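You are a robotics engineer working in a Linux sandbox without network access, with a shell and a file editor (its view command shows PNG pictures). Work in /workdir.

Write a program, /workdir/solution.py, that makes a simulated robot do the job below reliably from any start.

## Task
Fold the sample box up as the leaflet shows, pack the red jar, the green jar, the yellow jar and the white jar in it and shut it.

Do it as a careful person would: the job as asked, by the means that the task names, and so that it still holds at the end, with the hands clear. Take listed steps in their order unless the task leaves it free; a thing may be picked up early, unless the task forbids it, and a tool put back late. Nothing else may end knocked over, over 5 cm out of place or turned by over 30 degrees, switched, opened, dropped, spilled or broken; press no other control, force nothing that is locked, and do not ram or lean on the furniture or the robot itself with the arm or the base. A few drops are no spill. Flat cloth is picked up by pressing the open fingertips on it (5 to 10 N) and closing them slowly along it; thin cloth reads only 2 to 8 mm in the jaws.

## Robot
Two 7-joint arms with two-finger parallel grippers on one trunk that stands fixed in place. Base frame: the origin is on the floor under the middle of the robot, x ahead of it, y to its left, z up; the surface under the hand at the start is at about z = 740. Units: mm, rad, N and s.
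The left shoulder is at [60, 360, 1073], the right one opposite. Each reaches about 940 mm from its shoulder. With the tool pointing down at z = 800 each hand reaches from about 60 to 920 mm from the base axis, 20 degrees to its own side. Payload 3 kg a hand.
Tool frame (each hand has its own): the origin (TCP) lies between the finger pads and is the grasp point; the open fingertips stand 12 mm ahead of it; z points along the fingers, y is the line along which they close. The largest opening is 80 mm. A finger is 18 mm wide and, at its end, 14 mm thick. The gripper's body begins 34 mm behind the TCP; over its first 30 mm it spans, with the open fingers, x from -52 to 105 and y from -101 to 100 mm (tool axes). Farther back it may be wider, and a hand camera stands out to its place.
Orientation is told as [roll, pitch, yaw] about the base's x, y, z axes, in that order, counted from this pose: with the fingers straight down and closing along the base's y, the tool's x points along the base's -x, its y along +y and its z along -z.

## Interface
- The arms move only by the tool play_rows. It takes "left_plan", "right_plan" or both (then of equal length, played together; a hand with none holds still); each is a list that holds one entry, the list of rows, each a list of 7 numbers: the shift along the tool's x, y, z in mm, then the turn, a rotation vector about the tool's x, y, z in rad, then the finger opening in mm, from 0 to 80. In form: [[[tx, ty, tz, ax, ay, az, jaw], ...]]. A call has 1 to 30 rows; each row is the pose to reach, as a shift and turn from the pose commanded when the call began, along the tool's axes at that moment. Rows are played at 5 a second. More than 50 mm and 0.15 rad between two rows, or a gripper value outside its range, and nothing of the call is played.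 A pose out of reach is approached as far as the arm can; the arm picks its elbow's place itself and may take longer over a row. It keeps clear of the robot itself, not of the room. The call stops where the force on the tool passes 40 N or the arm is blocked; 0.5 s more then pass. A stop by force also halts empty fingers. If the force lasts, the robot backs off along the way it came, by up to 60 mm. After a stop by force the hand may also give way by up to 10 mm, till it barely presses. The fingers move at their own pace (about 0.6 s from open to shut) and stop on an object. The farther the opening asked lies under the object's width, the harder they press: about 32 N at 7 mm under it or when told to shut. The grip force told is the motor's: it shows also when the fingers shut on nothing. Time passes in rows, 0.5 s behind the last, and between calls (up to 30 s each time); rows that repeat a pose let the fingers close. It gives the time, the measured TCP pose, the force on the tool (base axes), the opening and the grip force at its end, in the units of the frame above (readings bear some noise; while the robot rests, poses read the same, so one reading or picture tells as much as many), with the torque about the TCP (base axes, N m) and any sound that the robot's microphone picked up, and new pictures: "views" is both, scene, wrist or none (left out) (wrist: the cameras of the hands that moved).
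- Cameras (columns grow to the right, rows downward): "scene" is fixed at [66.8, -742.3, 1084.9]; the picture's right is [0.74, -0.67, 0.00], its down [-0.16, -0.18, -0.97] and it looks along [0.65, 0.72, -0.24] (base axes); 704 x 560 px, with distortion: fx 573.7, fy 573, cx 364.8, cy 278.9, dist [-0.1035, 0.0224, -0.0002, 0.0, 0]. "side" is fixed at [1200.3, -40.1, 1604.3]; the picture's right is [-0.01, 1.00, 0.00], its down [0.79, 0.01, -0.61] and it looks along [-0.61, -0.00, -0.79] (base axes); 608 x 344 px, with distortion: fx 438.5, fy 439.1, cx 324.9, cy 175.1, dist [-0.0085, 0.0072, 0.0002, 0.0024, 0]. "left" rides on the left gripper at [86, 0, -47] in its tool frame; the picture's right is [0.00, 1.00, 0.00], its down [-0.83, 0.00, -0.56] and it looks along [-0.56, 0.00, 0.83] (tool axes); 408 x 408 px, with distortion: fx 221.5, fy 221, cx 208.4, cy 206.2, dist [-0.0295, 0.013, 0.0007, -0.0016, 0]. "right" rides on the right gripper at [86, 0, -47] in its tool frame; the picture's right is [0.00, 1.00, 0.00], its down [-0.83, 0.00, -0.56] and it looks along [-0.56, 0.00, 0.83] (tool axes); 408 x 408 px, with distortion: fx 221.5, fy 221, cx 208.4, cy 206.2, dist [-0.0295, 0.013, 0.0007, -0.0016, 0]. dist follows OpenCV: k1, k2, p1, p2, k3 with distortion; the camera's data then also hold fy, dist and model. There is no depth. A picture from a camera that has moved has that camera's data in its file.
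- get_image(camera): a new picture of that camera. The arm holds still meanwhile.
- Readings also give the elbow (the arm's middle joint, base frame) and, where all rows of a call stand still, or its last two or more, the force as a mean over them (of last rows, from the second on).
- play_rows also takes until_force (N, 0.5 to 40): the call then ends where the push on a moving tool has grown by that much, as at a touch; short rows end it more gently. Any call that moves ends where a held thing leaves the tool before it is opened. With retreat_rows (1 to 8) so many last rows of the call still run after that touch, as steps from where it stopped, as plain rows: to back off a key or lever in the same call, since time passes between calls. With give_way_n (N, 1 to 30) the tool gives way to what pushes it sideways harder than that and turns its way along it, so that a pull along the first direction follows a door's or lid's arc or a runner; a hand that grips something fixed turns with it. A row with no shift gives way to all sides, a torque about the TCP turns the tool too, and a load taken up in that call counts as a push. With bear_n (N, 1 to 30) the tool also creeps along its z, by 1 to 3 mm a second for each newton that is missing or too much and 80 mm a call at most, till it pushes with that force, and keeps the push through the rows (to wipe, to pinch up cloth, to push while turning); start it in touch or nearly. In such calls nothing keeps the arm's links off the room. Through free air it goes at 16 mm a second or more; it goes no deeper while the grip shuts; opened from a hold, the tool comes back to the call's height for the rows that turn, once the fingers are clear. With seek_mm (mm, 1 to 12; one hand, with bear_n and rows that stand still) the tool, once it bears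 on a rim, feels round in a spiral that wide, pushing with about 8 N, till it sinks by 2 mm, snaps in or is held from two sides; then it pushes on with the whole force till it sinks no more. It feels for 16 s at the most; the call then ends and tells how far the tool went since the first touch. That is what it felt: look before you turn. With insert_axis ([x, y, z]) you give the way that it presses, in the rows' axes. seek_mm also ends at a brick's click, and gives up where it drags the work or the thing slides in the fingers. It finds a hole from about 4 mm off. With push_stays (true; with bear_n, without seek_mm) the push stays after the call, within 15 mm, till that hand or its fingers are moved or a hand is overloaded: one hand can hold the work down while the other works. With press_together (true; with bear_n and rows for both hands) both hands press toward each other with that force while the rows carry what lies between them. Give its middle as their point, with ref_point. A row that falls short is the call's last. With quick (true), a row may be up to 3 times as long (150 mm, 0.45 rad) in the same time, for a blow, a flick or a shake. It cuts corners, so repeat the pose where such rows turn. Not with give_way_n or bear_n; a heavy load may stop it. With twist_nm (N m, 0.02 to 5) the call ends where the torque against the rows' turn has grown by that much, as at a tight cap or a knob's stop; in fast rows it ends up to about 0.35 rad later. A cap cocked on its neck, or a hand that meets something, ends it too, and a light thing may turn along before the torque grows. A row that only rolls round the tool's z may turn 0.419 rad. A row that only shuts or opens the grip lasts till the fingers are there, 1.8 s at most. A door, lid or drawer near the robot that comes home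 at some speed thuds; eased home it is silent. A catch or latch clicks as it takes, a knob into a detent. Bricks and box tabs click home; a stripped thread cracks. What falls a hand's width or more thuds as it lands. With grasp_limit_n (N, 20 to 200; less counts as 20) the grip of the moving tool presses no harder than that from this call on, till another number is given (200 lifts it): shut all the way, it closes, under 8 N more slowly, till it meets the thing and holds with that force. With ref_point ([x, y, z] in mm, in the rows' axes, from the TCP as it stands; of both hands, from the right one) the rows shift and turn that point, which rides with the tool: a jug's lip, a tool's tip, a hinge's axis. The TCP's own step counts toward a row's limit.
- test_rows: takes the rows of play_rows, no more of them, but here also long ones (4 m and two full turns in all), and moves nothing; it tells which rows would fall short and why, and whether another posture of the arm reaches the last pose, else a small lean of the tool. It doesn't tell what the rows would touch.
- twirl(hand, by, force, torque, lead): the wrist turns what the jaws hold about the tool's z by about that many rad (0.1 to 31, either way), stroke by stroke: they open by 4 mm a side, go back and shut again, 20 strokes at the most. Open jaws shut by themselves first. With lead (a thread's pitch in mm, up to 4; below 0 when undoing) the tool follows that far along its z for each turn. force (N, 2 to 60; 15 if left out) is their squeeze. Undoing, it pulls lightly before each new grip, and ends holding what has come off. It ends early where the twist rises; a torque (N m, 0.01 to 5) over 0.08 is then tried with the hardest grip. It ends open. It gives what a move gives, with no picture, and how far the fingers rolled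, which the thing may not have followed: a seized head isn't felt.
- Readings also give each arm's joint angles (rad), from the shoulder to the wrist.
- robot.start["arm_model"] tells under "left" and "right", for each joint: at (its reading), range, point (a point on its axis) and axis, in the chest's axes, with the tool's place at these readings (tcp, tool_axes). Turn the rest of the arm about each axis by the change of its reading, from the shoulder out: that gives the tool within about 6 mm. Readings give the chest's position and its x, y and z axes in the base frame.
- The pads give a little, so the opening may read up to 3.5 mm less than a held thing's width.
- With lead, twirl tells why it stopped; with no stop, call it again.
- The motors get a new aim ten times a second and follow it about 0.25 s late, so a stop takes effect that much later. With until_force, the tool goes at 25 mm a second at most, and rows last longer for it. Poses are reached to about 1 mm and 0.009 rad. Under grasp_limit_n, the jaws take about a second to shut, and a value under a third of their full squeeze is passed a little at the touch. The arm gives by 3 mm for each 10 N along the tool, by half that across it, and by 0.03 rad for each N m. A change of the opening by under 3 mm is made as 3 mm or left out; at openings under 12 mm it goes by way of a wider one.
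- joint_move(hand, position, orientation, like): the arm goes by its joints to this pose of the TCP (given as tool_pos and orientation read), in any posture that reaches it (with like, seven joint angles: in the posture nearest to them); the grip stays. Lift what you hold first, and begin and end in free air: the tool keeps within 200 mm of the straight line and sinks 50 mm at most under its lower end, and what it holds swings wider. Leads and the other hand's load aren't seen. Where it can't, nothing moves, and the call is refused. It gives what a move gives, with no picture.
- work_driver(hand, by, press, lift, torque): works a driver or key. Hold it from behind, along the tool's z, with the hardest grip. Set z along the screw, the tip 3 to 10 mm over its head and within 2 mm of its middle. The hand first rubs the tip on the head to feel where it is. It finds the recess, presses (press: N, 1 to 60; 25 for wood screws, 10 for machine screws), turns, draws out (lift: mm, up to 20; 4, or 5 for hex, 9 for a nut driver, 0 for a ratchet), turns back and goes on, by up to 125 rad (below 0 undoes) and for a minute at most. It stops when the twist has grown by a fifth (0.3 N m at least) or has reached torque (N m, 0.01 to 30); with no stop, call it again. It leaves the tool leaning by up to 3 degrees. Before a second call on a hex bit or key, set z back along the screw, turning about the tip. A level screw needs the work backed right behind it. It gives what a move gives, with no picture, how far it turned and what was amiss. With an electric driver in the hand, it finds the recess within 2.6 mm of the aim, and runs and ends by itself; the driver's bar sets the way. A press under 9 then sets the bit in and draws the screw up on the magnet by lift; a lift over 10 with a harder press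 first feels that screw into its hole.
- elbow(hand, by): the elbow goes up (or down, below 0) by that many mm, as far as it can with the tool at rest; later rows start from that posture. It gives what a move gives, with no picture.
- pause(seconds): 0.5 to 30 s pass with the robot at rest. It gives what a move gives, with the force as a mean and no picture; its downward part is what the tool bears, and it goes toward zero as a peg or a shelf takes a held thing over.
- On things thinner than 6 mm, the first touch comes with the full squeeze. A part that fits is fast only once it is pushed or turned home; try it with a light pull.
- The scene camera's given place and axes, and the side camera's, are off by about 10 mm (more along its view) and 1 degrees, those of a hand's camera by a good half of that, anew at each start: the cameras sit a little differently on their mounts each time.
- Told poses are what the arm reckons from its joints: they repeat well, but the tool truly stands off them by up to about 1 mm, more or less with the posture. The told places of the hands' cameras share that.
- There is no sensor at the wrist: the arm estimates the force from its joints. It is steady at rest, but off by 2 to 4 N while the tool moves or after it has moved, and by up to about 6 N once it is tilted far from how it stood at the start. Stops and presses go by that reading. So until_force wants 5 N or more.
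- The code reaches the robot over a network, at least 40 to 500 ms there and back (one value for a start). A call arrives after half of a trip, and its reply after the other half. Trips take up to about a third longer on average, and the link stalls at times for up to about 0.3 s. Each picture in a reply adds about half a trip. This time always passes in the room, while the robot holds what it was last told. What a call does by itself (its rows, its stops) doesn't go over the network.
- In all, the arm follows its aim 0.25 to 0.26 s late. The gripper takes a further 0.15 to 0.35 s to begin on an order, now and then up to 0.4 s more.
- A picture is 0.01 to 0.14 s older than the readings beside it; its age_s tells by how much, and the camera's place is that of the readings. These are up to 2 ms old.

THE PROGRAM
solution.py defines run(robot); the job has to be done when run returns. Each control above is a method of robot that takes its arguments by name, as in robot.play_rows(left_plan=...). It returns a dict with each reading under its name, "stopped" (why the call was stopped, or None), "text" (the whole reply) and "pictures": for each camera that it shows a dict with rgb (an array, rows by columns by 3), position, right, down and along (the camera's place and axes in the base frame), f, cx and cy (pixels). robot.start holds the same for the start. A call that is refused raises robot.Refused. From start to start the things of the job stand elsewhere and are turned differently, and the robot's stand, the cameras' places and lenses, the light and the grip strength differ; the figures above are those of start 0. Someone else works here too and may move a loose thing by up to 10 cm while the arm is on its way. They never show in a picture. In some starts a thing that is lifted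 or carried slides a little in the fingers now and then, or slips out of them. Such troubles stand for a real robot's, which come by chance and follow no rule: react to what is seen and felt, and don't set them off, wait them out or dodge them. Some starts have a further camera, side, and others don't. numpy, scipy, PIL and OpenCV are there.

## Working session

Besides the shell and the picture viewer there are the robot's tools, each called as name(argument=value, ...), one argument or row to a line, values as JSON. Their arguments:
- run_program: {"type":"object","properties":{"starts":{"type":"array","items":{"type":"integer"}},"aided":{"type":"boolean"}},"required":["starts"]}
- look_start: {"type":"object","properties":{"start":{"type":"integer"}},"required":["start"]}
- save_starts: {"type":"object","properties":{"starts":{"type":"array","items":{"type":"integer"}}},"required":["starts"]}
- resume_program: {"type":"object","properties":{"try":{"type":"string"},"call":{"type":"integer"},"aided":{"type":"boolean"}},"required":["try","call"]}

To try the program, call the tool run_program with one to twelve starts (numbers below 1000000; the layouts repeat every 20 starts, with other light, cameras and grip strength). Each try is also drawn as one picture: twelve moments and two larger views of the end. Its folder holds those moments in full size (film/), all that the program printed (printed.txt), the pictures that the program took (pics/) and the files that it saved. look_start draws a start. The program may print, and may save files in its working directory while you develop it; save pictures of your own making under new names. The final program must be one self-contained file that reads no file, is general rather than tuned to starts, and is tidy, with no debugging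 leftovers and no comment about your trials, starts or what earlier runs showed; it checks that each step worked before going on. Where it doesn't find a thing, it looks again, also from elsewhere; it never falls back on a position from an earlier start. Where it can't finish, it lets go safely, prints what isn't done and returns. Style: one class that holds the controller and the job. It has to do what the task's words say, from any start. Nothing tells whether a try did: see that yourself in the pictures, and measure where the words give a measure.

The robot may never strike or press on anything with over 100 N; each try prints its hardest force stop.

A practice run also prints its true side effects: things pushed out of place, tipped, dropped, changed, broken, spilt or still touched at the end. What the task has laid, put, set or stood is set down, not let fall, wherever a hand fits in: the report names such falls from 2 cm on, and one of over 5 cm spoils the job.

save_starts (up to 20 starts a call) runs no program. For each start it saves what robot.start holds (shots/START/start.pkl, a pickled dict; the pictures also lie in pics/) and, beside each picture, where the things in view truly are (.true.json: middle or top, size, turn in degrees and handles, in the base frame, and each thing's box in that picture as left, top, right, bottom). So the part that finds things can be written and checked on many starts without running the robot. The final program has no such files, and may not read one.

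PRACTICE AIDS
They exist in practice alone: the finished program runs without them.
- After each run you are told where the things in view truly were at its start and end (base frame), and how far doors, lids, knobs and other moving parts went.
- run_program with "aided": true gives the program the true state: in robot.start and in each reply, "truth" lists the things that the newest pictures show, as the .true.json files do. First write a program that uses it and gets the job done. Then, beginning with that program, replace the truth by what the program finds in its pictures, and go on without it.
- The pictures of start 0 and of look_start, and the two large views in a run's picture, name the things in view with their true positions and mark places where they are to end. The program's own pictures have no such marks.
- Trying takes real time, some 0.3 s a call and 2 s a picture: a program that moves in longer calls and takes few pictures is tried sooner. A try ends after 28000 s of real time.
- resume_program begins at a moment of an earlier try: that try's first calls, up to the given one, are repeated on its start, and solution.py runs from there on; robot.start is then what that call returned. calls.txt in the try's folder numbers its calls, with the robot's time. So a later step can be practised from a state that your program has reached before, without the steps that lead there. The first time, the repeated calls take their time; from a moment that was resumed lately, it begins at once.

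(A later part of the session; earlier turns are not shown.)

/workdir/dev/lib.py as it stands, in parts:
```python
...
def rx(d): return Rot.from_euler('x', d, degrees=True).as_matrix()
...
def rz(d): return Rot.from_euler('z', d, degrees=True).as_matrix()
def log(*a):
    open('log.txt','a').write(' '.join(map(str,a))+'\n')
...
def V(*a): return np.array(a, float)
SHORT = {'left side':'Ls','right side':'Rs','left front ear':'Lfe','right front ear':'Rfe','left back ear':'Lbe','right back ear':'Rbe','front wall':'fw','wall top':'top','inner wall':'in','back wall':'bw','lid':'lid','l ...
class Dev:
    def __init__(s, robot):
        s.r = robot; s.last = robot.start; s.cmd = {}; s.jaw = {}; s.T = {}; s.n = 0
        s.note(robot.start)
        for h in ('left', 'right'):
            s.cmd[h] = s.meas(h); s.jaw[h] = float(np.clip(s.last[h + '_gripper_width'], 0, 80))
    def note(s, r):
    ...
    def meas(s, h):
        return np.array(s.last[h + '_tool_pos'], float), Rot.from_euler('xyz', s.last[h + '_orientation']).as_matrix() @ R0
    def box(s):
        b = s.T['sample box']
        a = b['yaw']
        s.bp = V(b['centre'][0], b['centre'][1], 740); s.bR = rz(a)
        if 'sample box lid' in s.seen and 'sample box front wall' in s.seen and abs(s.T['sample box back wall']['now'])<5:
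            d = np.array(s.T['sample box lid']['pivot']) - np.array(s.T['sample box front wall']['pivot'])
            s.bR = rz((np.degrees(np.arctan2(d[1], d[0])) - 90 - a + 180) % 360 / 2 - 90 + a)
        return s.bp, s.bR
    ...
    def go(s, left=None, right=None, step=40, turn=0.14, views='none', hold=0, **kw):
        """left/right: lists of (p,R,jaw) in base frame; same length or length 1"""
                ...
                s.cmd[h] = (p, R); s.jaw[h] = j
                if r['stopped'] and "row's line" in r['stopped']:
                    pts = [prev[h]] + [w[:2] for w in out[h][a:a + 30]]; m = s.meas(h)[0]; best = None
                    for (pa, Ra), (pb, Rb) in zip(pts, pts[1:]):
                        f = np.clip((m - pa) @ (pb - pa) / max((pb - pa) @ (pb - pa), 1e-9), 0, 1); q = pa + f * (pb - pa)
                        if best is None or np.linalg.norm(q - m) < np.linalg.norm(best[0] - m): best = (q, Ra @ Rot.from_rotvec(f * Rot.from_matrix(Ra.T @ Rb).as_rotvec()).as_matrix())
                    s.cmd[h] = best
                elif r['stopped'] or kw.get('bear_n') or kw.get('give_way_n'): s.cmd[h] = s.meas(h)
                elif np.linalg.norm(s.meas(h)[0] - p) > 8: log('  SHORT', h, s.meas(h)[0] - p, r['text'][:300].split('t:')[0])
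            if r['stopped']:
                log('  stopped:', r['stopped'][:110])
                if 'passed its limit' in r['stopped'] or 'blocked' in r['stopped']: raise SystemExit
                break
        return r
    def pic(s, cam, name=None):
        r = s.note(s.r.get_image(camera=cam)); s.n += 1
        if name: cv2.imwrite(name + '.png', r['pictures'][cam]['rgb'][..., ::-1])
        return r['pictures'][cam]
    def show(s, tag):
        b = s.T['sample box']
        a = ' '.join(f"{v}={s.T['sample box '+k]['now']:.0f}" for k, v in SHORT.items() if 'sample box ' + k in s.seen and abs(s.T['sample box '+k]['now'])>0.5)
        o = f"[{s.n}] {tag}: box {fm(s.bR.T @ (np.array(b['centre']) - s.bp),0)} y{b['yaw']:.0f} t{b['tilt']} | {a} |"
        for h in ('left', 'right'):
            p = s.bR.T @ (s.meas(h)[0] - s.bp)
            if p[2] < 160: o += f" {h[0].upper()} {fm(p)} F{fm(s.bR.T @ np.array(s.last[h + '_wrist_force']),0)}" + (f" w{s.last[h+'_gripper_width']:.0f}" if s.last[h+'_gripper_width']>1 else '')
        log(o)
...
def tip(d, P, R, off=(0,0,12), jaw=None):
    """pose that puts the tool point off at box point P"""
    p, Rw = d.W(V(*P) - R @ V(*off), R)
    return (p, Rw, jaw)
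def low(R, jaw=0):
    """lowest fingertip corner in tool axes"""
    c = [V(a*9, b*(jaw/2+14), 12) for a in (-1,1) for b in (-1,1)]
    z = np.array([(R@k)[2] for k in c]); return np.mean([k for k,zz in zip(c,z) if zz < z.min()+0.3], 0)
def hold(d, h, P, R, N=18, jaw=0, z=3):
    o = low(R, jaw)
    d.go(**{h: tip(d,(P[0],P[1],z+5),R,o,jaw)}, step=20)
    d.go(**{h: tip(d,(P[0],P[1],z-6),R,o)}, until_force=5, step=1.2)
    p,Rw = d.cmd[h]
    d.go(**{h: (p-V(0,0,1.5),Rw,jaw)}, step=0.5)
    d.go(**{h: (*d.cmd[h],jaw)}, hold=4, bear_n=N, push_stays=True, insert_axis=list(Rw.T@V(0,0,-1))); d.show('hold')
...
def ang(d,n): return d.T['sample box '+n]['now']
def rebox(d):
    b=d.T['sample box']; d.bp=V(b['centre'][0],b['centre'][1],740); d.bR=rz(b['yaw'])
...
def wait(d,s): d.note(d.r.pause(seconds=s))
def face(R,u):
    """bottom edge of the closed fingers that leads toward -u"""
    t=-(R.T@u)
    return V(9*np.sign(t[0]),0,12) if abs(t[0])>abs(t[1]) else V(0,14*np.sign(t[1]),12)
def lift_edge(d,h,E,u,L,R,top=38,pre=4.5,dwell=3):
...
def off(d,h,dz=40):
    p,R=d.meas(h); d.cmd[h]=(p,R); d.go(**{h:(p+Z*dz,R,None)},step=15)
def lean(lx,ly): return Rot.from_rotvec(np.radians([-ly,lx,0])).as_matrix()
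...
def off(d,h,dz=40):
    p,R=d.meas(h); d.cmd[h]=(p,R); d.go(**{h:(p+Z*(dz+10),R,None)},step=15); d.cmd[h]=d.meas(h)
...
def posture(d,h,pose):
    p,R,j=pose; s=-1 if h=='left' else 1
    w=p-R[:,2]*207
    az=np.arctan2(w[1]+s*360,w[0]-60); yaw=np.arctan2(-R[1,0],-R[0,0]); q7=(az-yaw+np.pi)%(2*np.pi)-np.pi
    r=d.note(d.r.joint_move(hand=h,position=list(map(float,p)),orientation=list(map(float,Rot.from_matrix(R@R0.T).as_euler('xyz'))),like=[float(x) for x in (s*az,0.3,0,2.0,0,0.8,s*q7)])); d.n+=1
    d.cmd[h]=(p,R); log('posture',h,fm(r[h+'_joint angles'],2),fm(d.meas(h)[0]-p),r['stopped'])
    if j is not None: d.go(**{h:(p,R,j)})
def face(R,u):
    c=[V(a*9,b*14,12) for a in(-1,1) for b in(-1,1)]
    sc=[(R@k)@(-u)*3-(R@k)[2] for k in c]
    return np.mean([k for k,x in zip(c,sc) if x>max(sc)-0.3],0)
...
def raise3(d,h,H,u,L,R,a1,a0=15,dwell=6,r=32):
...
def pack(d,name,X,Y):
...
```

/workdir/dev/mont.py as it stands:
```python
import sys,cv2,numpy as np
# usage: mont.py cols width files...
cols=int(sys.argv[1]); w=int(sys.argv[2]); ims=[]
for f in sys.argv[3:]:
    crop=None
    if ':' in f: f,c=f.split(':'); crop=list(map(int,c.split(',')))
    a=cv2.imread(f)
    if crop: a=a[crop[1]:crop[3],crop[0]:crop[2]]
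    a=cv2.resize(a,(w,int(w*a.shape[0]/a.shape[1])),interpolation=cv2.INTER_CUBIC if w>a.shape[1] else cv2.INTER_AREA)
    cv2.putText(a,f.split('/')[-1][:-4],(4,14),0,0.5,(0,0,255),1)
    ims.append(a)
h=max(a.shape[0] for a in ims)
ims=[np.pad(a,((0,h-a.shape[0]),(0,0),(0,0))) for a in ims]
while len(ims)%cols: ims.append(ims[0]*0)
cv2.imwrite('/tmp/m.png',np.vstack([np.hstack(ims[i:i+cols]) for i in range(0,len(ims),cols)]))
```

```bash
cd /workdir; cat > dev/e18.py <<'E'
def run(robot):
    d = Dev(robot); d.pic('side'); d.box(); rebox(d); d.jaw.update(left=47,right=0)
    RL=lean(0,-38)@rz(-90)@D; RR=rz(90)@D
    d.go(left=[tip(d,(0,-90,110),rz(-90)@D,jaw=70),tip(d,(0,-73,90),RL,low(RL,70),70)])
    hold(d,'left',(0,-73),RL,N=15,jaw=70,z=56)
    Hf=V(0,272.5,1.5)
    def pf(a):
        R=lean(0,np.interp(a,[90,140],[15,0]))@RR; n=rx(a)@V(0,0,1); c=np.array([R@V(x,0,0) for x in(-9,9)])
        return tip(d,Hf+rx(a)@V(0,33,-1.5)-c[(c@n).argmax()],R,jaw=0)
    p=pf(65); d.go(right=[(p[0]+Z*60,p[1],0),p])
    d.go(right=[pf(a) for a in range(70,161,6)],step=10); d.pic('side'); d.show('f160')
    d.go(right=[pf(a) for a in (165,170,174)],step=1.2,until_force=12); d.pic('side'); d.show('f174'); wait(d,7)
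    d.go(right=[pf(a) for a in range(160,79,-10)],step=10); p=pf(80); d.go(right=(p[0]+Z*60,p[1],0)); d.pic('side'); d.show('rest')
    B=V(0,76.5,1.5); f0=ang(d,'lid flap')
    def ps(a,up=0,jaw=None):
        T=rx(a); R=rx(a*0.8+f0-90)@D
        return tip(d,B+T@(V(0,196,0)+rx(f0-0.2*a)@V(0,20,0))-R[:,2]*up,R,jaw=jaw)
    posture(d,'right',ps(0,90,40)); d.go(right=ps(0,0,40),step=20); d.go(right=ps(0,0,0),hold=3); d.show('pinch')
    for A in ((5,10,15,20),(25,30,35,40),(45,50,55)):
        d.go(right=[ps(a) for a in A],step=20,views='none'); d.pic('side'); d.show(f'a{A[-1]}')
    wait(d,5)
    d.go(right=[ps(a) for a in (48,41,34)],step=20); d.go(right=ps(34,0,40),hold=2); d.go(right=ps(34,45,40)); d.pic('side'); d.show('released')
E
cat dev/lib.py dev/e18.py > solution.py
```

```text
(no output)
```

resume_program(
  try="029_start2",
  call=313,
  aided=true,
)

```text
start 2: the program ran to its end; ended at 606 s after 30 calls; force stops 0; side effects: sample box roll is still touched; picture: runs/031_start2/film.png
truly, at the start (base frame, mm): sample box middle [470.0, -57.0, 741.0], turned 180.0 degrees; red jar middle [502.0, 350.0, 755.0], turned -162.0 degrees; sample box inside top [470.0, -58.0, 743.0], turned 180.0 degrees; green jar middle [417.0, 248.0, 755.0], turned 177.0 degrees; yellow jar middle [497.0, 210.0, 755.0], turned -104.0 degrees; white jar middle [342.0, 332.0, 755.0], turned 156.0 degrees; box leaflet middle [766.0, -203.0, 873.0], turned -100.0 degrees; sample box left side middle [583.0, -57.0, 741.0], turned to -0.0 degrees (shut 90.0, open 0.0); sample box left front ear middle [584.0, 45.0, 741.0], turned to -0.0 degrees (shut 90.0, open 0.0); sample box left back ear middle [582.0, -160.0, 741.0], turned to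 0.0 degrees (shut 90.0, open 0.0); sample box front wall middle [471.0, 47.0, 741.0], turned to -0.0 degrees (shut 90.0, open 0.0); sample box back wall middle [469.0, -160.0, 741.0], turned to -0.0 degrees (shut 90.0, open 0.0); sample box wall top middle [471.0, 76.0, 741.0], turned to -0.0 degrees (shut 90.0, open 0.0); sample box inner wall middle [471.0, 106.0, 741.0], turned to -0.0 degrees (shut 90.0, open 0.0); sample box left lid wing middle [571.0, -262.0, 741.0], turned to 0.0 degrees (shut 90.0, open 0.0); sample box lid middle [469.0, -258.0, 741.0], turned to 0.0 degrees (shut 90.0, open 0.0)
truly, at the end (base frame, mm): sample box middle [461.0, -101.0, 741.0], turned -180.0 degrees; red jar middle [490.0, -127.0, 758.0], turned -162.0 degrees; sample box inside top [461.0, -103.0, 743.0], turned -180.0 degrees; green jar middle [490.0, -79.0, 758.0], turned 177.0 degrees; yellow jar middle [429.0, -126.0, 758.0], turned -104.0 degrees; white jar middle [430.0, -80.0, 758.0], turned 156.0 degrees; sample box wall top middle [460.0, -28.0, 795.0], turned to 89.6 degrees (shut 90.0, open 0.0); sample box front wall middle [460.0, -24.0, 768.0], turned to 89.5 degrees (shut 90.0, open 0.0); sample box lid flap middle [462.0, -364.0, 798.0], turned to 96.3 degrees (shut 90.0, open 0.0); sample box left side middle [548.0, -101.0, 768.0], turned to 89.2 degrees (shut 90.0, open 0.0); sample box right side middle [374.0, -102.0, 768.0], turned to 89.2 degrees (shut 90.0, open 0.0); sample box lid middle [462.0, -300.0, 765.0], turned to -1.4 degrees (shut 90.0, open 0.0); sample box right lid wing middle [377.0, -301.0, 785.0], turned to 80.2 degrees (shut 90.0, open 0.0); sample box left lid wing middle [548.0, -299.0, 785.0], turned to 79.9 degrees (shut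 90.0, open 0.0); sample box right back ear middle [404.0, -176.0, 768.0], turned to 86.8 degrees (shut 90.0, open 0.0); sample box left back ear middle [519.0, -176.0, 768.0], turned to 85.3 degrees (shut 90.0, open 0.0)
truly, parts that move: sample box left side turns from 90 (shut) to 0 (open) degrees: -0 at the start, -0 to 89.2 on the way, 89.2 at the end; sample box left front ear turns from 90 (shut) to 0 (open) degrees: -0 at the start, -0 to 90.2 on the way, 89.6 at the end; sample box left back ear turns from 90 (shut) to 0 (open) degrees: 0 at the start, 0 to 85.3 on the way, 85.3 at the end; sample box front wall turns from 90 (shut) to 0 (open) degrees: -0 at the start, -0 to 90.2 on the way, 89.5 at the end; sample box back wall turns from 90 (shut) to 0 (open) degrees: -0 at the start, -0 to -0 on the way, -0 at the end; sample box wall top turns from 90 (shut) to 0 (open) degrees: -0 at the start, -0 to 89.6 on the way, 89.6 at the end; sample box inner wall turns from 90 (shut) to 0 (open) degrees: -0 at the start, -0 to 91.1 on the way, 89.6 at the end; sample box left lid wing turns from 90 (shut) to 0 (open) degrees: 0 at the start, 0 to 80 on the way, 79.9 at the end
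```

```bash
cd /workdir; dev/LL; tail -1 runs/031*/calls.txt
```

```text
/workdir/runs/031_start2
  stopped: stopped in row 6 (left hand)
[6] hold: box (0,0,1) y-180 t0 | top=88 in=91 flap=84 | L (-0.7,-72.5,71.2) F(4,2,17) w70
[9] f160: box (0,0,1) y-180 t0 | Ls=89 top=88 in=91 Lw=80 Rw=80 flap=159 | L (-0.8,-72.6,71.3) F(4,2,15) w70 R F(1,0,2)
[11] f174: box (0,0,1) y-180 t0 | Ls=89 top=88 in=91 Lw=80 Rw=80 flap=172 | L (-0.8,-72.7,71.3) F(4,2,15) w70 R F(-1,2,3)
[14] rest: box (0,0,1) y-180 t0 | top=89 in=90 Rw=80 flap=103 | L (-1.0,-72.6,71.3) F(3,3,14) w70 R F(3,-1,0)
posture right (-0.35,0.03,0.40,2.69,-0.50,0.50,0.51) (0.5,-0.5,0.1) None
[18] pinch: box (0,0,1) y-180 t0 | Ls=89 top=89 in=90 Lw=80 Rw=80 flap=103 | L (-1.1,-72.6,71.3) F(3,1,14) w70 R F(2,-1,-0) w2
[20] a20: box (0,0,2) y-180 t0 | Ls=89 top=89 in=90 lid=10 Lw=80 Rw=80 flap=96 | L (-1.2,-72.7,71.2) F(2,2,13) w70 R F(3,1,-1) w2
[22] a40: box (-1,0,2) y-180 t0 | Ls=89 top=89 in=90 lid=13 Lw=80 Rw=80 flap=92 | L (-1.2,-72.7,71.2) F(4,2,16) w70 R F(4,2,0) w2
  SHORT right [ -0.1 -20.1 -11.9] 
[24] a55: box (-1,0,2) y-180 t0 | Ls=89 top=89 in=90 lid=12 Lw=80 Rw=80 flap=90 | L (-1.2,-72.6,71.0) F(4,2,15) w70
  SHORT right [  0.1 -15.1 -17.3] 
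  SHORT right [  0.3 -16.  -17.6] 
  SHORT right [  0.  -18.9 -15.2] 
[28] released: box (-1,0,1) y-180 t0 | top=90 in=90 lid=-1 Rw=80 flap=96 | L (-1.2,-72.7,71.1) F(0,5,13) w70 R F(1,0,0) w40
343 606.0 s get_image
```

```bash
cd /workdir; python3 dev/arm.py runs/031_start2/q.txt | tail -14; ls runs/031_start2/pics/*.png; python3 dev/mont.py 3 500 $(ls runs/031_start2/pics/*side.png | tail -4 | sed 's/$/:130,60,430,290/') $(ls runs/031_start2/film/* | tail -2)
```

```text
15 L [-1.58  0.69  0.89 -2.25 -1.85  2.24  3.05] [460. -29. 811.] R [-0.35  0.03  0.4  -2.69 -0.52  2.64  1.31] [ 460. -346.  860.] 193 8 8
16 L [-1.58  0.69  0.89 -2.25 -1.85  2.24  3.05] [461. -28. 811.] R [-0.29  0.34  0.21 -2.59 -1.    2.78  1.66] [ 460. -367.  772.] 208 8 8
17 L [-1.58  0.69  0.89 -2.25 -1.85  2.24  3.05] [461. -28. 811.] R [-0.29  0.33  0.21 -2.59 -1.    2.78  1.66] [ 460. -366.  773.] 207 8 8
18 L [-1.58  0.69  0.89 -2.25 -1.85  2.24  3.05] [461. -29. 811.] R [-0.15  0.15  0.3  -2.6  -0.91  2.43  1.73] [ 460. -346.  837.] 178 8 8
19 L [-1.58  0.69  0.89 -2.25 -1.85  2.24  3.05] [461. -29. 811.] R [-0.15  0.15  0.3  -2.6  -0.91  2.43  1.73] [ 460. -346.  837.] 178 8 8
20 L [-1.58  0.69  0.89 -2.25 -1.85  2.24  3.05] [462. -28. 811.] R [-0.    0.13  0.4  -2.49 -0.87  2.02  1.82] [ 460. -306.  889.] 115 6 6
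21 L [-1.58  0.69  0.89 -2.25 -1.85  2.24  3.05] [462. -28. 811.] R [-0.    0.13  0.4  -2.49 -0.87  2.02  1.82] [ 460. -306.  889.] 115 6 6
22 L [-1.58  0.69  0.89 -2.25 -1.85  2.24  3.04] [462. -28. 811.] R [ 0.06  0.16  0.43 -2.42 -0.86  1.85  1.86] [ 460. -283.  907.] 78 6 6
23 L [-1.58  0.69  0.89 -2.25 -1.85  2.24  3.04] [462. -28. 811.] R [ 0.06  0.16  0.43 -2.42 -0.86  1.85  1.86] [ 460. -283.  907.] 78 6 6
24 L [-1.58  0.69  0.89 -2.25 -1.86  2.24  3.05] [461. -28. 811.] R [ 0.06  0.16  0.43 -2.42 -0.86  1.85  1.86] [ 461. -284.  907.] 80 6 6
24 L [-1.58  0.69  0.89 -2.25 -1.85  2.24  3.05] [462. -28. 812.] R [-0.09  0.12  0.33 -2.57 -0.89  2.3   1.75] [ 460. -334.  858.] 163 8 8
25 L [-1.58  0.69  0.89 -2.25 -1.85  2.24  3.05] [462. -28. 812.] R [-0.09  0.12  0.33 -2.57 -0.89  2.29  1.76] [ 461. -336.  858.] 165 8 8
26 L [-1.58  0.69  0.89 -2.25 -1.85  2.24  3.05] [462. -28. 812.] R [-0.06  0.03  0.37 -2.56 -0.75  2.22  1.68] [ 461. -309.  895.] 141 8 8
27 L [-1.58  0.69  0.89 -2.25 -1.85  2.24  3.05] [462. -28. 812.] R [-0.06  0.03  0.37 -2.56 -0.75  2.22  1.68] [ 461. -309.  895.] 141 8 8
runs/031_start2/pics/375_left.png
runs/031_start2/pics/376_side.png
runs/031_start2/pics/384_side.png
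runs/031_start2/pics/386_side.png
runs/031_start2/pics/390_side.png
runs/031_start2/pics/397_side.png
runs/031_start2/pics/399_side.png
runs/031_start2/pics/401_side.png
runs/031_start2/pics/406_side.png
```

View /tmp/m.png

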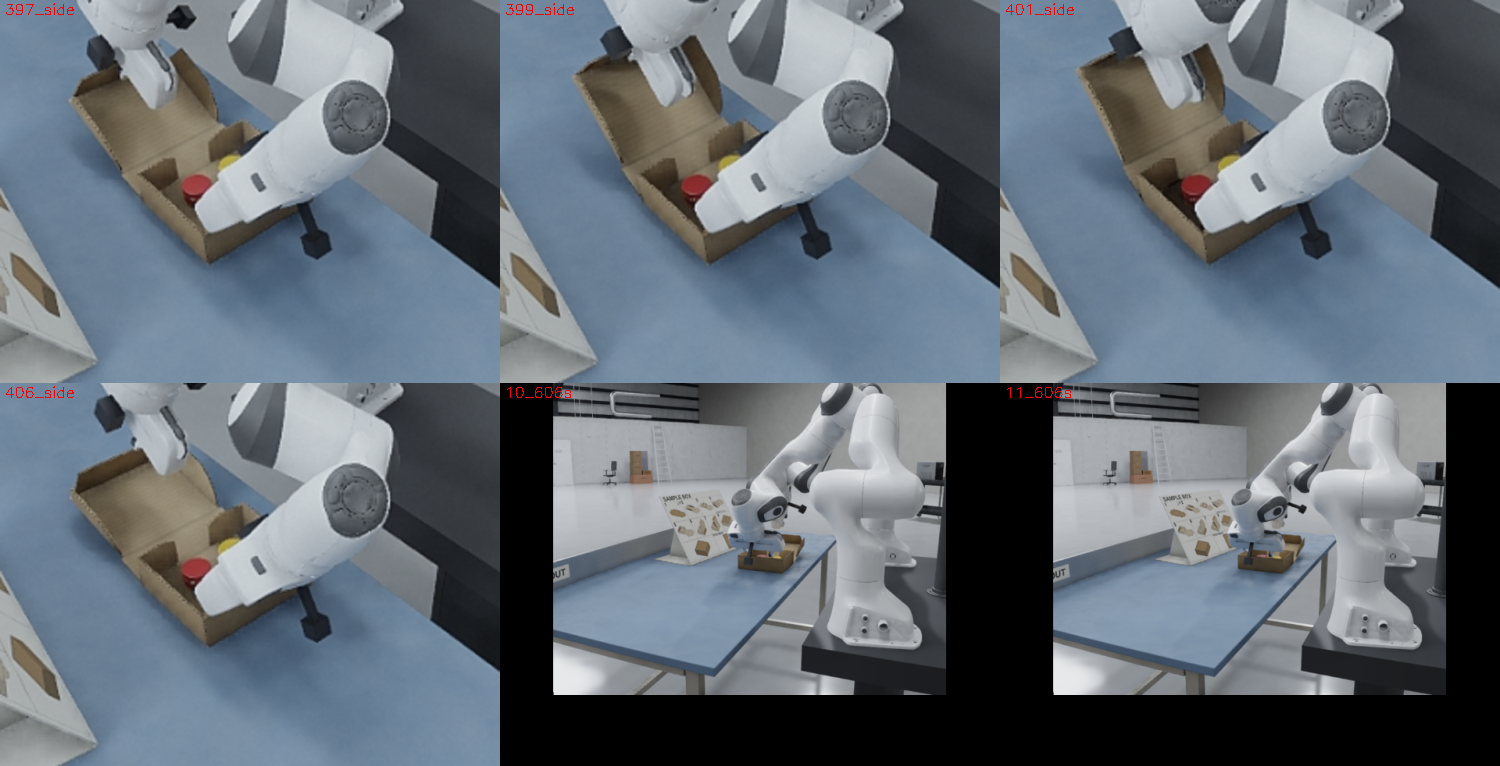

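```bash
cd /workdir; python3 - <<'E'
s=open('/workdir/dev/lib.py').read()
s=s.replace("log('  SHORT', h, s.meas(h)[0] - p, r['text'][:300].split('t:')[0])","log('  SHORT', h, s.meas(h)[0] - p, [l[:200] for l in r['text'].split('\\n') if not l.startswith(('left_','right_','t:','chest','left joints','right joints'))][:3])")
open('/workdir/dev/lib.py','w').write(s)
E
cat > dev/e19.py <<'E'
def run(robot):
    d = Dev(robot); d.pic('side'); d.box(); rebox(d); d.jaw.update(left=70,right=40)
    B=V(0,76.5,1.5); RR=rz(90)@D
    def on(P,n,l,jaw=70):
        R=lean(0,l)@RR; c=np.array([R@V(a,0,0) for a in(-9,9)])
        return tip(d,P-c[(c@n).argmax()],R,jaw=jaw)
    def p1(a,r=175): return on(B+rx(a)@V(0,r,-1.5),rx(a)@Z,45)
    p,R=d.cmd['right']; d.go(right=(p+Z*30+d.bR@V(0,40,0),R,None))
    posture(d,'right',on(V(0,310,150),Z,20))
    d.go(right=[on(V(0,300,15),Z,15),on(V(0,278,15),Z,15)]); d.pic('side'); d.show('behind')
    def p0(a): return on(B+rx(a)@V(0,196,0)+V(0,-np.interp(a,[12,40],[6,16]),-24),Z,np.interp(a,[12,40],[15,40]))
    d.go(right=[p0(a) for a in range(12,46,4)],step=10); d.pic('side'); d.show('a44')
    for A in ((49,56),(63,70,77),(82,86,90)):
        d.go(right=[p1(a) for a in A],step=15); d.pic('side'); d.pic('scene'); d.show(f'a{A[-1]}')
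    H=V(0,76.5,54.5)
    def p2(b): return on(H+rx(90+b)@V(0,np.interp(b,[0,50],[122,100]),-1.5),rx(90+b)@Z,np.interp(b,[0,70],[45,30]))
    for A in ((6,12,18,24,30),(36,42,48,54)):
        d.go(right=[p2(a) for a in A],step=15); d.pic('side'); d.pic('scene'); d.show(f'b{A[-1]}')
    p,R=d.meas('left'); d.cmd['left']=(p,R); d.go(left=[(p+Z*15+d.bR@V(0,-10,0),R,None),(p+Z*30+d.bR@V(0,-120,0),R,None)],step=15); d.pic('side'); d.pic('left'); d.show('L off')
    for b in (62,70,74,78,84,90):
        r=d.go(right=p2(b),step=2,until_force=9); d.pic('side'); d.pic('scene'); d.show(f'b{b}')
        if r['stopped']: break
    d.pic('left')
E
cat dev/lib.py dev/e19.py > solution.py
```

```text
(no output)
```

resume_program(
  try="031_start2",
  call=343,
  aided=true,
)

```text
start 2: the program crashed; ended at 606 s after 1 calls; force stops 0; side effects: sample box roll is still touched; picture: runs/032_start2/film.png
truly, at the start (base frame, mm): sample box middle [470.0, -57.0, 741.0], turned 180.0 degrees; red jar middle [502.0, 350.0, 755.0], turned -162.0 degrees; sample box inside top [470.0, -58.0, 743.0], turned 180.0 degrees; green jar middle [417.0, 248.0, 755.0], turned 177.0 degrees; yellow jar middle [497.0, 210.0, 755.0], turned -104.0 degrees; white jar middle [342.0, 332.0, 755.0], turned 156.0 degrees; box leaflet middle [766.0, -203.0, 873.0], turned -100.0 degrees; sample box left side middle [583.0, -57.0, 741.0], turned to -0.0 degrees (shut 90.0, open 0.0); sample box left front ear middle [584.0, 45.0, 741.0], turned to -0.0 degrees (shut 90.0, open 0.0); sample box left back ear middle [582.0, -160.0, 741.0], turned to 0.0 degrees (shut 90.0, open 0.0); sample box front wall middle [471.0, 47.0, 741.0], turned to -0.0 degrees (shut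 90.0, open 0.0); sample box back wall middle [469.0, -160.0, 741.0], turned to -0.0 degrees (shut 90.0, open 0.0); sample box wall top middle [471.0, 76.0, 741.0], turned to -0.0 degrees (shut 90.0, open 0.0); sample box inner wall middle [471.0, 106.0, 741.0], turned to -0.0 degrees (shut 90.0, open 0.0); sample box left lid wing middle [571.0, -262.0, 741.0], turned to 0.0 degrees (shut 90.0, open 0.0); sample box lid middle [469.0, -258.0, 741.0], turned to 0.0 degrees (shut 90.0, open 0.0)
truly, at the end (base frame, mm): sample box middle [461.0, -101.0, 741.0], turned -180.0 degrees; red jar middle [490.0, -127.0, 758.0], turned -162.0 degrees; sample box inside top [461.0, -103.0, 743.0], turned -180.0 degrees; green jar middle [490.0, -79.0, 758.0], turned 177.0 degrees; yellow jar middle [429.0, -126.0, 758.0], turned -104.0 degrees; white jar middle [430.0, -80.0, 758.0], turned 156.0 degrees; sample box wall top middle [460.0, -28.0, 795.0], turned to 89.6 degrees (shut 90.0, open 0.0); sample box front wall middle [460.0, -24.0, 768.0], turned to 89.5 degrees (shut 90.0, open 0.0); sample box lid flap middle [462.0, -364.0, 798.0], turned to 96.3 degrees (shut 90.0, open 0.0); sample box left side middle [548.0, -101.0, 768.0], turned to 89.2 degrees (shut 90.0, open 0.0); sample box right side middle [374.0, -102.0, 768.0], turned to 89.2 degrees (shut 90.0, open 0.0); sample box lid middle [462.0, -300.0, 765.0], turned to -1.4 degrees (shut 90.0, open 0.0); sample box right lid wing middle [377.0, -301.0, 785.0], turned to 80.2 degrees (shut 90.0, open 0.0); sample box left lid wing middle [548.0, -299.0, 785.0], turned to 79.9 degrees (shut 90.0, open 0.0); sample box right back ear middle [404.0, -176.0, 768.0], turned to 86.8 degrees (shut 90.0, open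 0.0); sample box left back ear middle [519.0, -176.0, 768.0], turned to 85.3 degrees (shut 90.0, open 0.0)
truly, parts that move: sample box left side turns from 90 (shut) to 0 (open) degrees: -0 at the start, -0 to 89.2 on the way, 89.2 at the end; sample box left front ear turns from 90 (shut) to 0 (open) degrees: -0 at the start, -0 to 90.2 on the way, 89.6 at the end; sample box left back ear turns from 90 (shut) to 0 (open) degrees: 0 at the start, 0 to 85.3 on the way, 85.3 at the end; sample box front wall turns from 90 (shut) to 0 (open) degrees: -0 at the start, -0 to 90.2 on the way, 89.5 at the end; sample box back wall turns from 90 (shut) to 0 (open) degrees: -0 at the start, -0 to -0 on the way, -0 at the end; sample box wall top turns from 90 (shut) to 0 (open) degrees: -0 at the start, -0 to 89.6 on the way, 89.6 at the end; sample box inner wall turns from 90 (shut) to 0 (open) degrees: -0 at the start, -0 to 91.1 on the way, 89.6 at the end; sample box left lid wing turns from 90 (shut) to 0 (open) degrees: 0 at the start, 0 to 80 on the way, 79.9 at the end
Traceback (most recent call last):
  File "solution.py", line 245, in run
    d = Dev(robot); d.pic('side'); d.box(); rebox(d); d.jaw.update(left=70,right=40)
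                                   ~~~~~^^
  File "solution.py", line 33, in box
    if 'sample box lid' in s.seen and 'sample box front wall' in s.seen and abs(s.T['sample box back wall']['now'])<5:
                                                                                ~~~^^^^^^^^^^^^^^^^^^^^^^^^
KeyError: 'sample box back wall'
```

```bash
cd /workdir; dev/LL; tail -1 runs/032*/calls.txt; python3 dev/mont.py 4 400 $(ls runs/032_start2/pics/*side.png | tail -n +2 | sed 's/$/:150,80,390,260/')
```

```text
/workdir/runs/032_start2
344 606.2 s get_image
```

View /tmp/m.png

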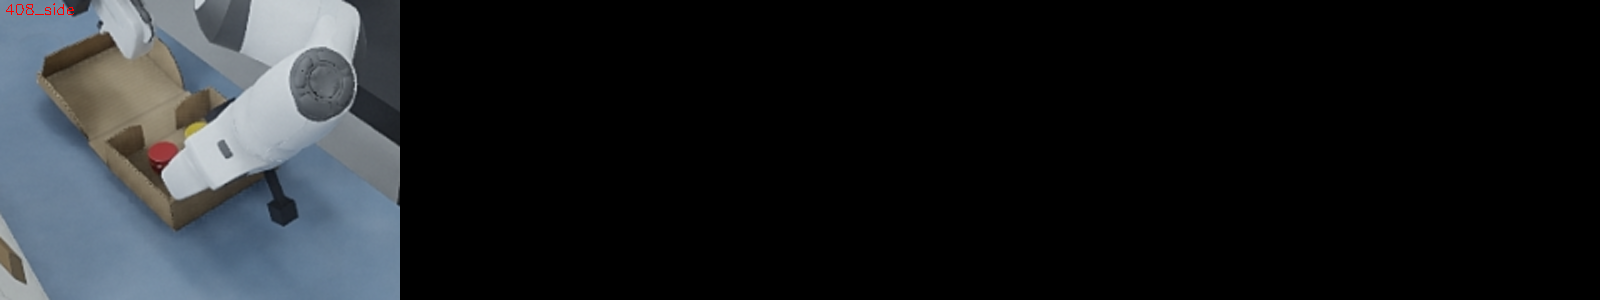

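```bash
cd /workdir; python3 - <<'E'
s=open('/workdir/dev/lib.py').read()
s=s.replace("if 'sample box lid' in s.seen and 'sample box front wall' in s.seen and abs","if 'sample box lid' in s.seen and 'sample box front wall' in s.seen and 'sample box back wall' in s.seen and abs")
s=s.replace("        for h in ('left', 'right'):\n            p = s.bR.T @ (s.meas","        if 'sample box lid' in s.seen:\n            q=s.bR.T@(np.array(s.T['sample box lid']['pivot'])-np.array(b['centre']))\n            if q[2]>2: o+=f' bw~{np.degrees(np.arctan2(q[2],q[1]-76.5)):.0f}'\n        for h in ('left', 'right'):\n            p = s.bR.T @ (s.meas")
open('/workdir/dev/lib.py','w').write(s)
E
cat dev/lib.py dev/e19.py > solution.py
```

```text
(no output)
```

resume_program(
  try="031_start2",
  call=343,
  aided=true,
)

```text
start 2: the program ran to its end; ended at 628 s after 21 calls; force stops 1, the hardest at 60 N; side effects: sample box lid is still touched; picture: runs/033_start2/film.png
truly, at the start (base frame, mm): sample box middle [470.0, -57.0, 741.0], turned 180.0 degrees; red jar middle [502.0, 350.0, 755.0], turned -162.0 degrees; sample box inside top [470.0, -58.0, 743.0], turned 180.0 degrees; green jar middle [417.0, 248.0, 755.0], turned 177.0 degrees; yellow jar middle [497.0, 210.0, 755.0], turned -104.0 degrees; white jar middle [342.0, 332.0, 755.0], turned 156.0 degrees; box leaflet middle [766.0, -203.0, 873.0], turned -100.0 degrees; sample box left side middle [583.0, -57.0, 741.0], turned to -0.0 degrees (shut 90.0, open 0.0); sample box left front ear middle [584.0, 45.0, 741.0], turned to -0.0 degrees (shut 90.0, open 0.0); sample box left back ear middle [582.0, -160.0, 741.0], turned to 0.0 degrees (shut 90.0, open 0.0); sample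 box front wall middle [471.0, 47.0, 741.0], turned to -0.0 degrees (shut 90.0, open 0.0); sample box back wall middle [469.0, -160.0, 741.0], turned to -0.0 degrees (shut 90.0, open 0.0); sample box wall top middle [471.0, 76.0, 741.0], turned to -0.0 degrees (shut 90.0, open 0.0); sample box inner wall middle [471.0, 106.0, 741.0], turned to -0.0 degrees (shut 90.0, open 0.0); sample box left lid wing middle [571.0, -262.0, 741.0], turned to 0.0 degrees (shut 90.0, open 0.0); sample box lid middle [469.0, -258.0, 741.0], turned to 0.0 degrees (shut 90.0, open 0.0)
truly, at the end (base frame, mm): sample box middle [462.0, -97.0, 741.0], turned -179.0 degrees; red jar middle [492.0, -123.0, 758.0], turned -162.0 degrees; yellow jar middle [431.0, -122.0, 758.0], turned -104.0 degrees; sample box wall top middle [462.0, -23.0, 795.0], turned to 90.1 degrees (shut 90.0, open 0.0); sample box lid middle [463.0, -127.0, 849.0], turned to 39.5 degrees (shut 90.0, open 0.0); sample box front wall middle [462.0, -20.0, 768.0], turned to 89.5 degrees (shut 90.0, open 0.0); sample box lid flap middle [462.0, -66.0, 888.0], turned to 98.0 degrees (shut 90.0, open 0.0); sample box left lid wing middle [548.0, -109.0, 839.0], turned to 79.4 degrees (shut 90.0, open 0.0); sample box right lid wing middle [377.0, -111.0, 839.0], turned to 79.6 degrees (shut 90.0, open 0.0); sample box right side middle [376.0, -98.0, 768.0], turned to 89.2 degrees (shut 90.0, open 0.0); sample box left side middle [549.0, -96.0, 768.0], turned to 89.2 degrees (shut 90.0, open 0.0); sample box back wall middle [463.0, -173.0, 768.0], turned to 90.5 degrees (shut 90.0, open 0.0); sample box left back ear middle [521.0, -169.0, 768.0], turned to 90.2 degrees (shut 90.0, open 0.0); sample box right back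 ear middle [406.0, -171.0, 768.0], turned to 90.4 degrees (shut 90.0, open 0.0); box leaflet middle [796.0, -204.0, 873.0], turned -97.0 degrees
truly, parts that move: sample box left side turns from 90 (shut) to 0 (open) degrees: -0 at the start, -0 to 89.3 on the way, 89.2 at the end; sample box left front ear turns from 90 (shut) to 0 (open) degrees: -0 at the start, -0 to -0 on the way, -0 at the end; sample box left back ear turns from 90 (shut) to 0 (open) degrees: 0 at the start, 0 to 90.2 on the way, 90.2 at the end; sample box front wall turns from 90 (shut) to 0 (open) degrees: -0 at the start, -0 to 90.5 on the way, 89.5 at the end; sample box back wall turns from 90 (shut) to 0 (open) degrees: -0 at the start, -0 to 90.5 on the way, 90.5 at the end; sample box wall top turns from 90 (shut) to 0 (open) degrees: -0 at the start, -0 to 90.2 on the way, 90.1 at the end; sample box inner wall turns from 90 (shut) to 0 (open) degrees: -0 at the start, -0 to -0 on the way, -0 at the end; sample box left lid wing turns from 90 (shut) to 0 (open) degrees: 0 at the start, 0 to 79.9 on the way, 79.4 at the end
```

```bash
cd /workdir; dev/LL; tail -1 runs/033*/calls.txt; python3 dev/mont.py 4 400 $(ls runs/033_start2/pics/*side.png | tail -n +3 | sed 's/$/:150,80,390,260/')
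```

```text
/workdir/runs/033_start2
posture right (-0.17,-0.05,-0.07,2.62,0.52,0.72,-2.23) (0.1,0.4,0.5) None
[6] behind: box (0,0,1) y-180 t0 | top=90 bw=11 lid=-2 Lw=80 Rw=80 flap=97 | bw~12 L (-0.0,-72.8,71.3) F(2,3,16) w70 R F(0,-0,0) w70
[8] a44: box (-0,-1,1) y-180 t0 | top=90 bw=37 lid=8 Lw=80 Rw=80 flap=98 | bw~38 L (-0.1,-73.1,71.1) F(2,3,14) w70 R F(2,-2,-1) w70
[11] a56: box (-0,-1,1) y-180 t0 | top=90 bw=49 lid=10 Lw=80 Rw=80 flap=98 | bw~49 L (-0.1,-73.1,71.1) F(2,3,15) w70 R F(3,-1,-1) w70
[14] a77: box (-0,-1,1) y-180 t0 | top=90 bw=70 lid=10 Lw=80 Rw=80 flap=98 | bw~71 L (-0.1,-73.1,71.1) F(2,3,15) w70
[17] a90: box (-0,-1,1) y-180 t0 | top=90 bw=83 lid=10 Lw=80 Rw=80 flap=98 | bw~83 L (-0.0,-73.1,71.1) F(2,3,15) w70
[20] b30: box (-0,-1,1) y-180 t0 | Lbe=90 Rbe=90 top=90 bw=90 lid=29 Lw=80 Rw=80 flap=98 | bw~91 L (-0.0,-73.1,71.1) F(3,3,16) w70 R F(2,-0,2) w70
  stopped: stopped in row 4 (right hand): the force on the tool passed its limit at 60 N (the readings are from after the
364 627.5 s play_rows
```

View /tmp/m.png

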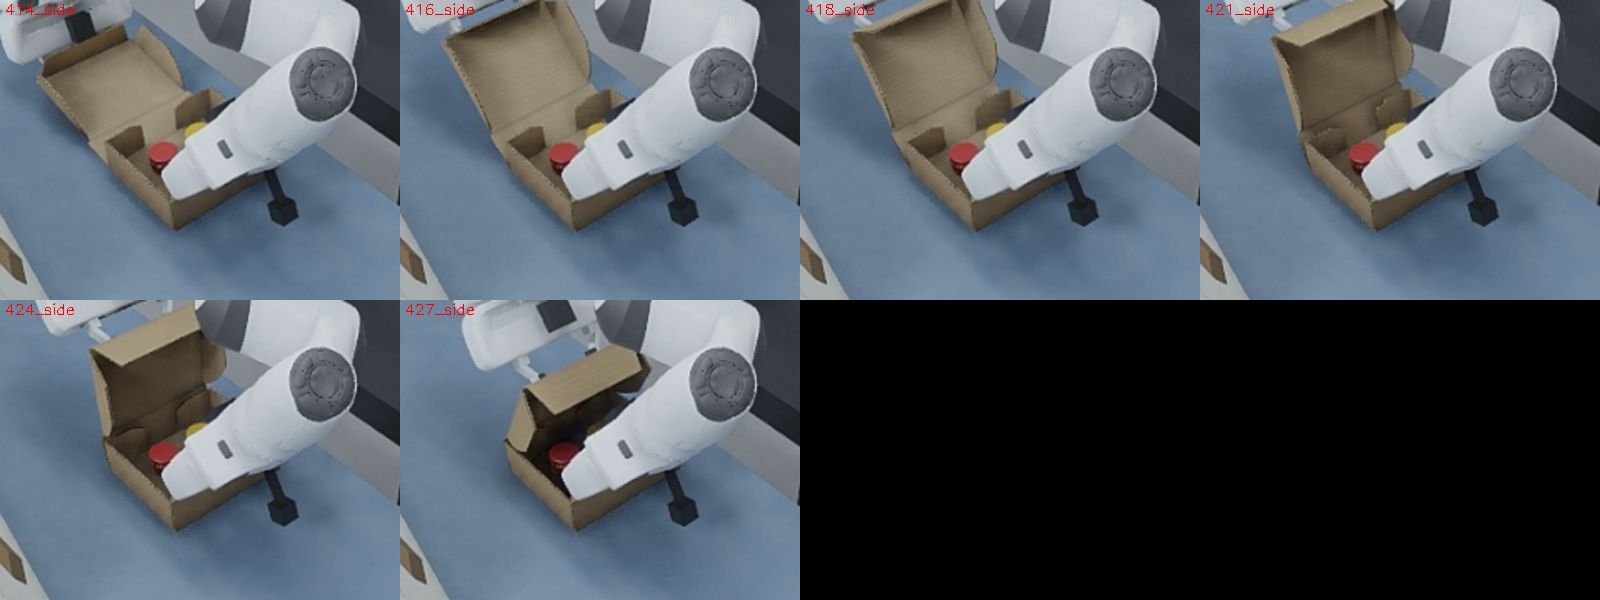

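```bash
cd /workdir; cat >> dev/lib.py <<'E'
RRc=rz(90)@D
def on(d,P,n,l,jaw=70):
    R=lean(0,l)@RRc; c=np.array([R@V(a,0,0) for a in(-9,9)])
    return tip(d,P-c[(c@n).argmax()],R,jaw=jaw)
def flapover(d,a0,a1):
    Hf=V(0,272.5,1.5)
    pf=lambda a: on(d,Hf+rx(a)@V(0,33,-1.5),rx(a)@Z,np.interp(a,[140,170],[20,15]),0)
    p=pf(a0-20); d.go(right=[(p[0]+Z*60,p[1],0),p])
    d.go(right=[pf(a) for a in np.linspace(a0-15,a1,18)],step=10); d.show('f'); wait(d,7)
    d.go(right=[pf(a) for a in range(160,79,-10)],step=10); p=pf(80); d.go(right=(p[0]+Z*60,p[1],0)); d.pic('side'); d.show('rest')
def wingover(d,sx,a0,a1,r=32):
    R=lean(0,20)@RRc; u=V(sx,0,0); o=face(R,u); H=V(sx*82,243,1.5)
    def pt(a,up=0):
        t=np.radians(a); return tip(d,H+r*(u*np.cos(t)+Z*np.sin(t))+1.5*(u*np.sin(t)-Z*np.cos(t))+Z*up,R,o,0)
    d.go(right=[pt(a0-25,50),pt(a0-25)]); d.go(right=[pt(a) for a in np.linspace(a0-20,a1,16)],step=10); d.show('over'); wait(d,7)
    d.go(right=[pt(a) for a in np.linspace(a1,70,8)]+[pt(70,50)],step=12); d.show('rest')
def lidlift(d):
    RL=lean(0,-38)@rz(-90)@D
    d.go(left=[tip(d,(0,-90,110),rz(-90)@D,jaw=70),tip(d,(0,-73,90),RL,low(RL,70),70)])
    hold(d,'left',(0,-73),RL,N=20,jaw=70,z=56)
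    posture(d,'right',tip(d,(0,300,110),D,jaw=0)); d.pic('side')
    lift_edge(d,'right',(0,274,0),(0,1,0),197.5,D,top=40,pre=2.5)
    d.pic('side'); d.show('lifted')
def lidup(d):
    B=V(0,76.5,1.5)
    def p1(a,r=175): return on(d,B+rx(a)@V(0,r,-1.5),rx(a)@Z,45)
    posture(d,'right',on(d,V(0,310,150),Z,20))
    d.go(right=[on(d,V(0,300,15),Z,15),on(d,V(0,278,15),Z,15)]); d.pic('side'); d.show('behind')
    def p0(a): return on(d,B+rx(a)@V(0,196,0)+V(0,-np.interp(a,[12,40],[6,16]),-24),Z,np.interp(a,[12,40],[15,40]))
    d.go(right=[p0(a) for a in range(12,46,4)],step=10); d.pic('side'); d.show('a44')
    d.go(right=[p1(a) for a in (49,56,63,70,77,82,86,90)],step=15); d.pic('side'); d.show('a90')
    d.go(right=[p2(d,a) for a in (6,12,18,24)],step=15); d.pic('side'); d.show('b24')
def p2(d,b): return on(d,V(0,76.5,54.5)+rx(90+b)@V(0,np.interp(b,[0,50],[122,100]),-1.5),rx(90+b)@Z,np.interp(b,[0,70],[45,30]))
E
cat > dev/e20.py <<'E'
def run(robot):
    d = Dev(robot); d.pic('side'); d.box(); rebox(d); d.jaw.update(left=50,right=0)
    RR=rz(90)@D; RP=lean(0,20)@RR
    flapover(d,84,172)
    d.go(right=[tip(d,(0,280,100),RP,jaw=0),tip(d,(140,280,90),RP,jaw=0),tip(d,(140,235,70),RP,jaw=0)])
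    raise3(d,'right',(82,243,1.5),(1,0,0),45.5,RP,155)
    d.go(right=[tip(d,(100,250,90),RP,jaw=0),tip(d,(-100,250,90),RP,jaw=0)])
    wingover(d,-1,80,155)
    d.go(right=tip(d,(60,330,150),RP,jaw=0))
    off(d,'left',100); d.pic('side'); rebox(d)
    for n,X,Y in (('red jar',-30,25),('yellow jar',30,25),('green jar',-30,-22),('white jar',30,-22)): pack(d,n,X,Y)
    lidlift(d); lidup(d)
    for b in (30,36,42,48,54):
        r=d.go(right=p2(d,b),step=3,until_force=9); d.pic('side'); d.show(f'b{b}')
        if r['stopped']: return
    p,R=d.meas('left'); d.cmd['left']=(p,R); d.go(left=[(p+Z*15+d.bR@V(0,-10,0),R,None),(p+Z*30+d.bR@V(0,-120,0),R,None)],step=15); d.pic('side'); d.pic('left'); d.show('L off')
    for b in (62,70,74,78,84,90):
        r=d.go(right=p2(d,b),step=2,until_force=9); d.pic('side'); d.show(f'b{b}')
        if r['stopped']: break
    d.pic('left')
E
cat dev/lib.py dev/e20.py > solution.py
```

```text
(no output)
```

resume_program(
  try="028_start2",
  call=255,
  aided=true,
)

```text
start 2: the program ran to its end; ended at 651 s after 113 calls; force stops 0; side effects: sample box lid is still touched; picture: runs/034_start2/film.png
truly, at the start (base frame, mm): sample box middle [470.0, -57.0, 741.0], turned 180.0 degrees; red jar middle [502.0, 350.0, 755.0], turned -162.0 degrees; sample box inside top [470.0, -58.0, 743.0], turned 180.0 degrees; green jar middle [417.0, 248.0, 755.0], turned 177.0 degrees; yellow jar middle [497.0, 210.0, 755.0], turned -104.0 degrees; white jar middle [342.0, 332.0, 755.0], turned 156.0 degrees; box leaflet middle [766.0, -203.0, 873.0], turned -100.0 degrees; sample box left side middle [583.0, -57.0, 741.0], turned to -0.0 degrees (shut 90.0, open 0.0); sample box left front ear middle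 [584.0, 45.0, 741.0], turned to -0.0 degrees (shut 90.0, open 0.0); sample box left back ear middle [582.0, -160.0, 741.0], turned to 0.0 degrees (shut 90.0, open 0.0); sample box front wall middle [471.0, 47.0, 741.0], turned to -0.0 degrees (shut 90.0, open 0.0); sample box back wall middle [469.0, -160.0, 741.0], turned to -0.0 degrees (shut 90.0, open 0.0); sample box wall top middle [471.0, 76.0, 741.0], turned to -0.0 degrees (shut 90.0, open 0.0); sample box inner wall middle [471.0, 106.0, 741.0], turned to -0.0 degrees (shut 90.0, open 0.0); sample box left lid wing middle [571.0, -262.0, 741.0], turned to 0.0 degrees (shut 90.0, open 0.0); sample box lid middle [469.0, -258.0, 741.0], turned to 0.0 degrees (shut 90.0, open 0.0)
truly, at the end (base frame, mm): sample box middle [461.0, -84.0, 741.0], turned -180.0 degrees; red jar middle [492.0, -110.0, 758.0], turned -163.0 degrees; yellow jar middle [431.0, -110.0, 758.0], turned -104.0 degrees; sample box lid middle [461.0, -88.0, 796.0], turned to 88.6 degrees (shut 90.0, open 0.0); sample box lid flap middle [461.0, -21.0, 775.0], turned to 101.8 degrees (shut 90.0, open 0.0); sample box wall top middle [461.0, -10.0, 795.0], turned to 89.7 degrees (shut 90.0, open 0.0); sample box front wall middle [461.0, -7.0, 768.0], turned to 89.5 degrees (shut 90.0, open 0.0); sample box left lid wing middle [543.0, -84.0, 776.0], turned to 91.3 degrees (shut 90.0, open 0.0); sample box left side middle [548.0, -83.0, 768.0], turned to 89.2 degrees (shut 90.0, open 0.0); sample box right side middle [374.0, -84.0, 768.0], turned to 89.1 degrees (shut 90.0, open 0.0); sample box right lid wing middle [359.0, -86.0, 801.0], turned to -15.3 degrees (shut 90.0, open 0.0); box leaflet middle [796.0, -204.0, 873.0], turned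 -97.0 degrees
truly, parts that move: sample box left side turns from 90 (shut) to 0 (open) degrees: -0 at the start, -0 to 89.2 on the way, 89.2 at the end; sample box left front ear turns from 90 (shut) to 0 (open) degrees: -0 at the start, -0 to -0 on the way, -0 at the end; sample box left back ear turns from 90 (shut) to 0 (open) degrees: 0 at the start, 0 to 90 on the way, 89.9 at the end; sample box front wall turns from 90 (shut) to 0 (open) degrees: -0 at the start, -0 to 90.5 on the way, 89.5 at the end; sample box back wall turns from 90 (shut) to 0 (open) degrees: -0 at the start, -0.1 to 90.5 on the way, 90.4 at the end; sample box wall top turns from 90 (shut) to 0 (open) degrees: -0 at the start, -0 to 89.7 on the way, 89.7 at the end; sample box inner wall turns from 90 (shut) to 0 (open) degrees: -0 at the start, -0 to -0 on the way, -0 at the end; sample box left lid wing turns from 90 (shut) to 0 (open) degrees: 0 at the start, 0 to 153.6 on the way, 91.3 at the end
```

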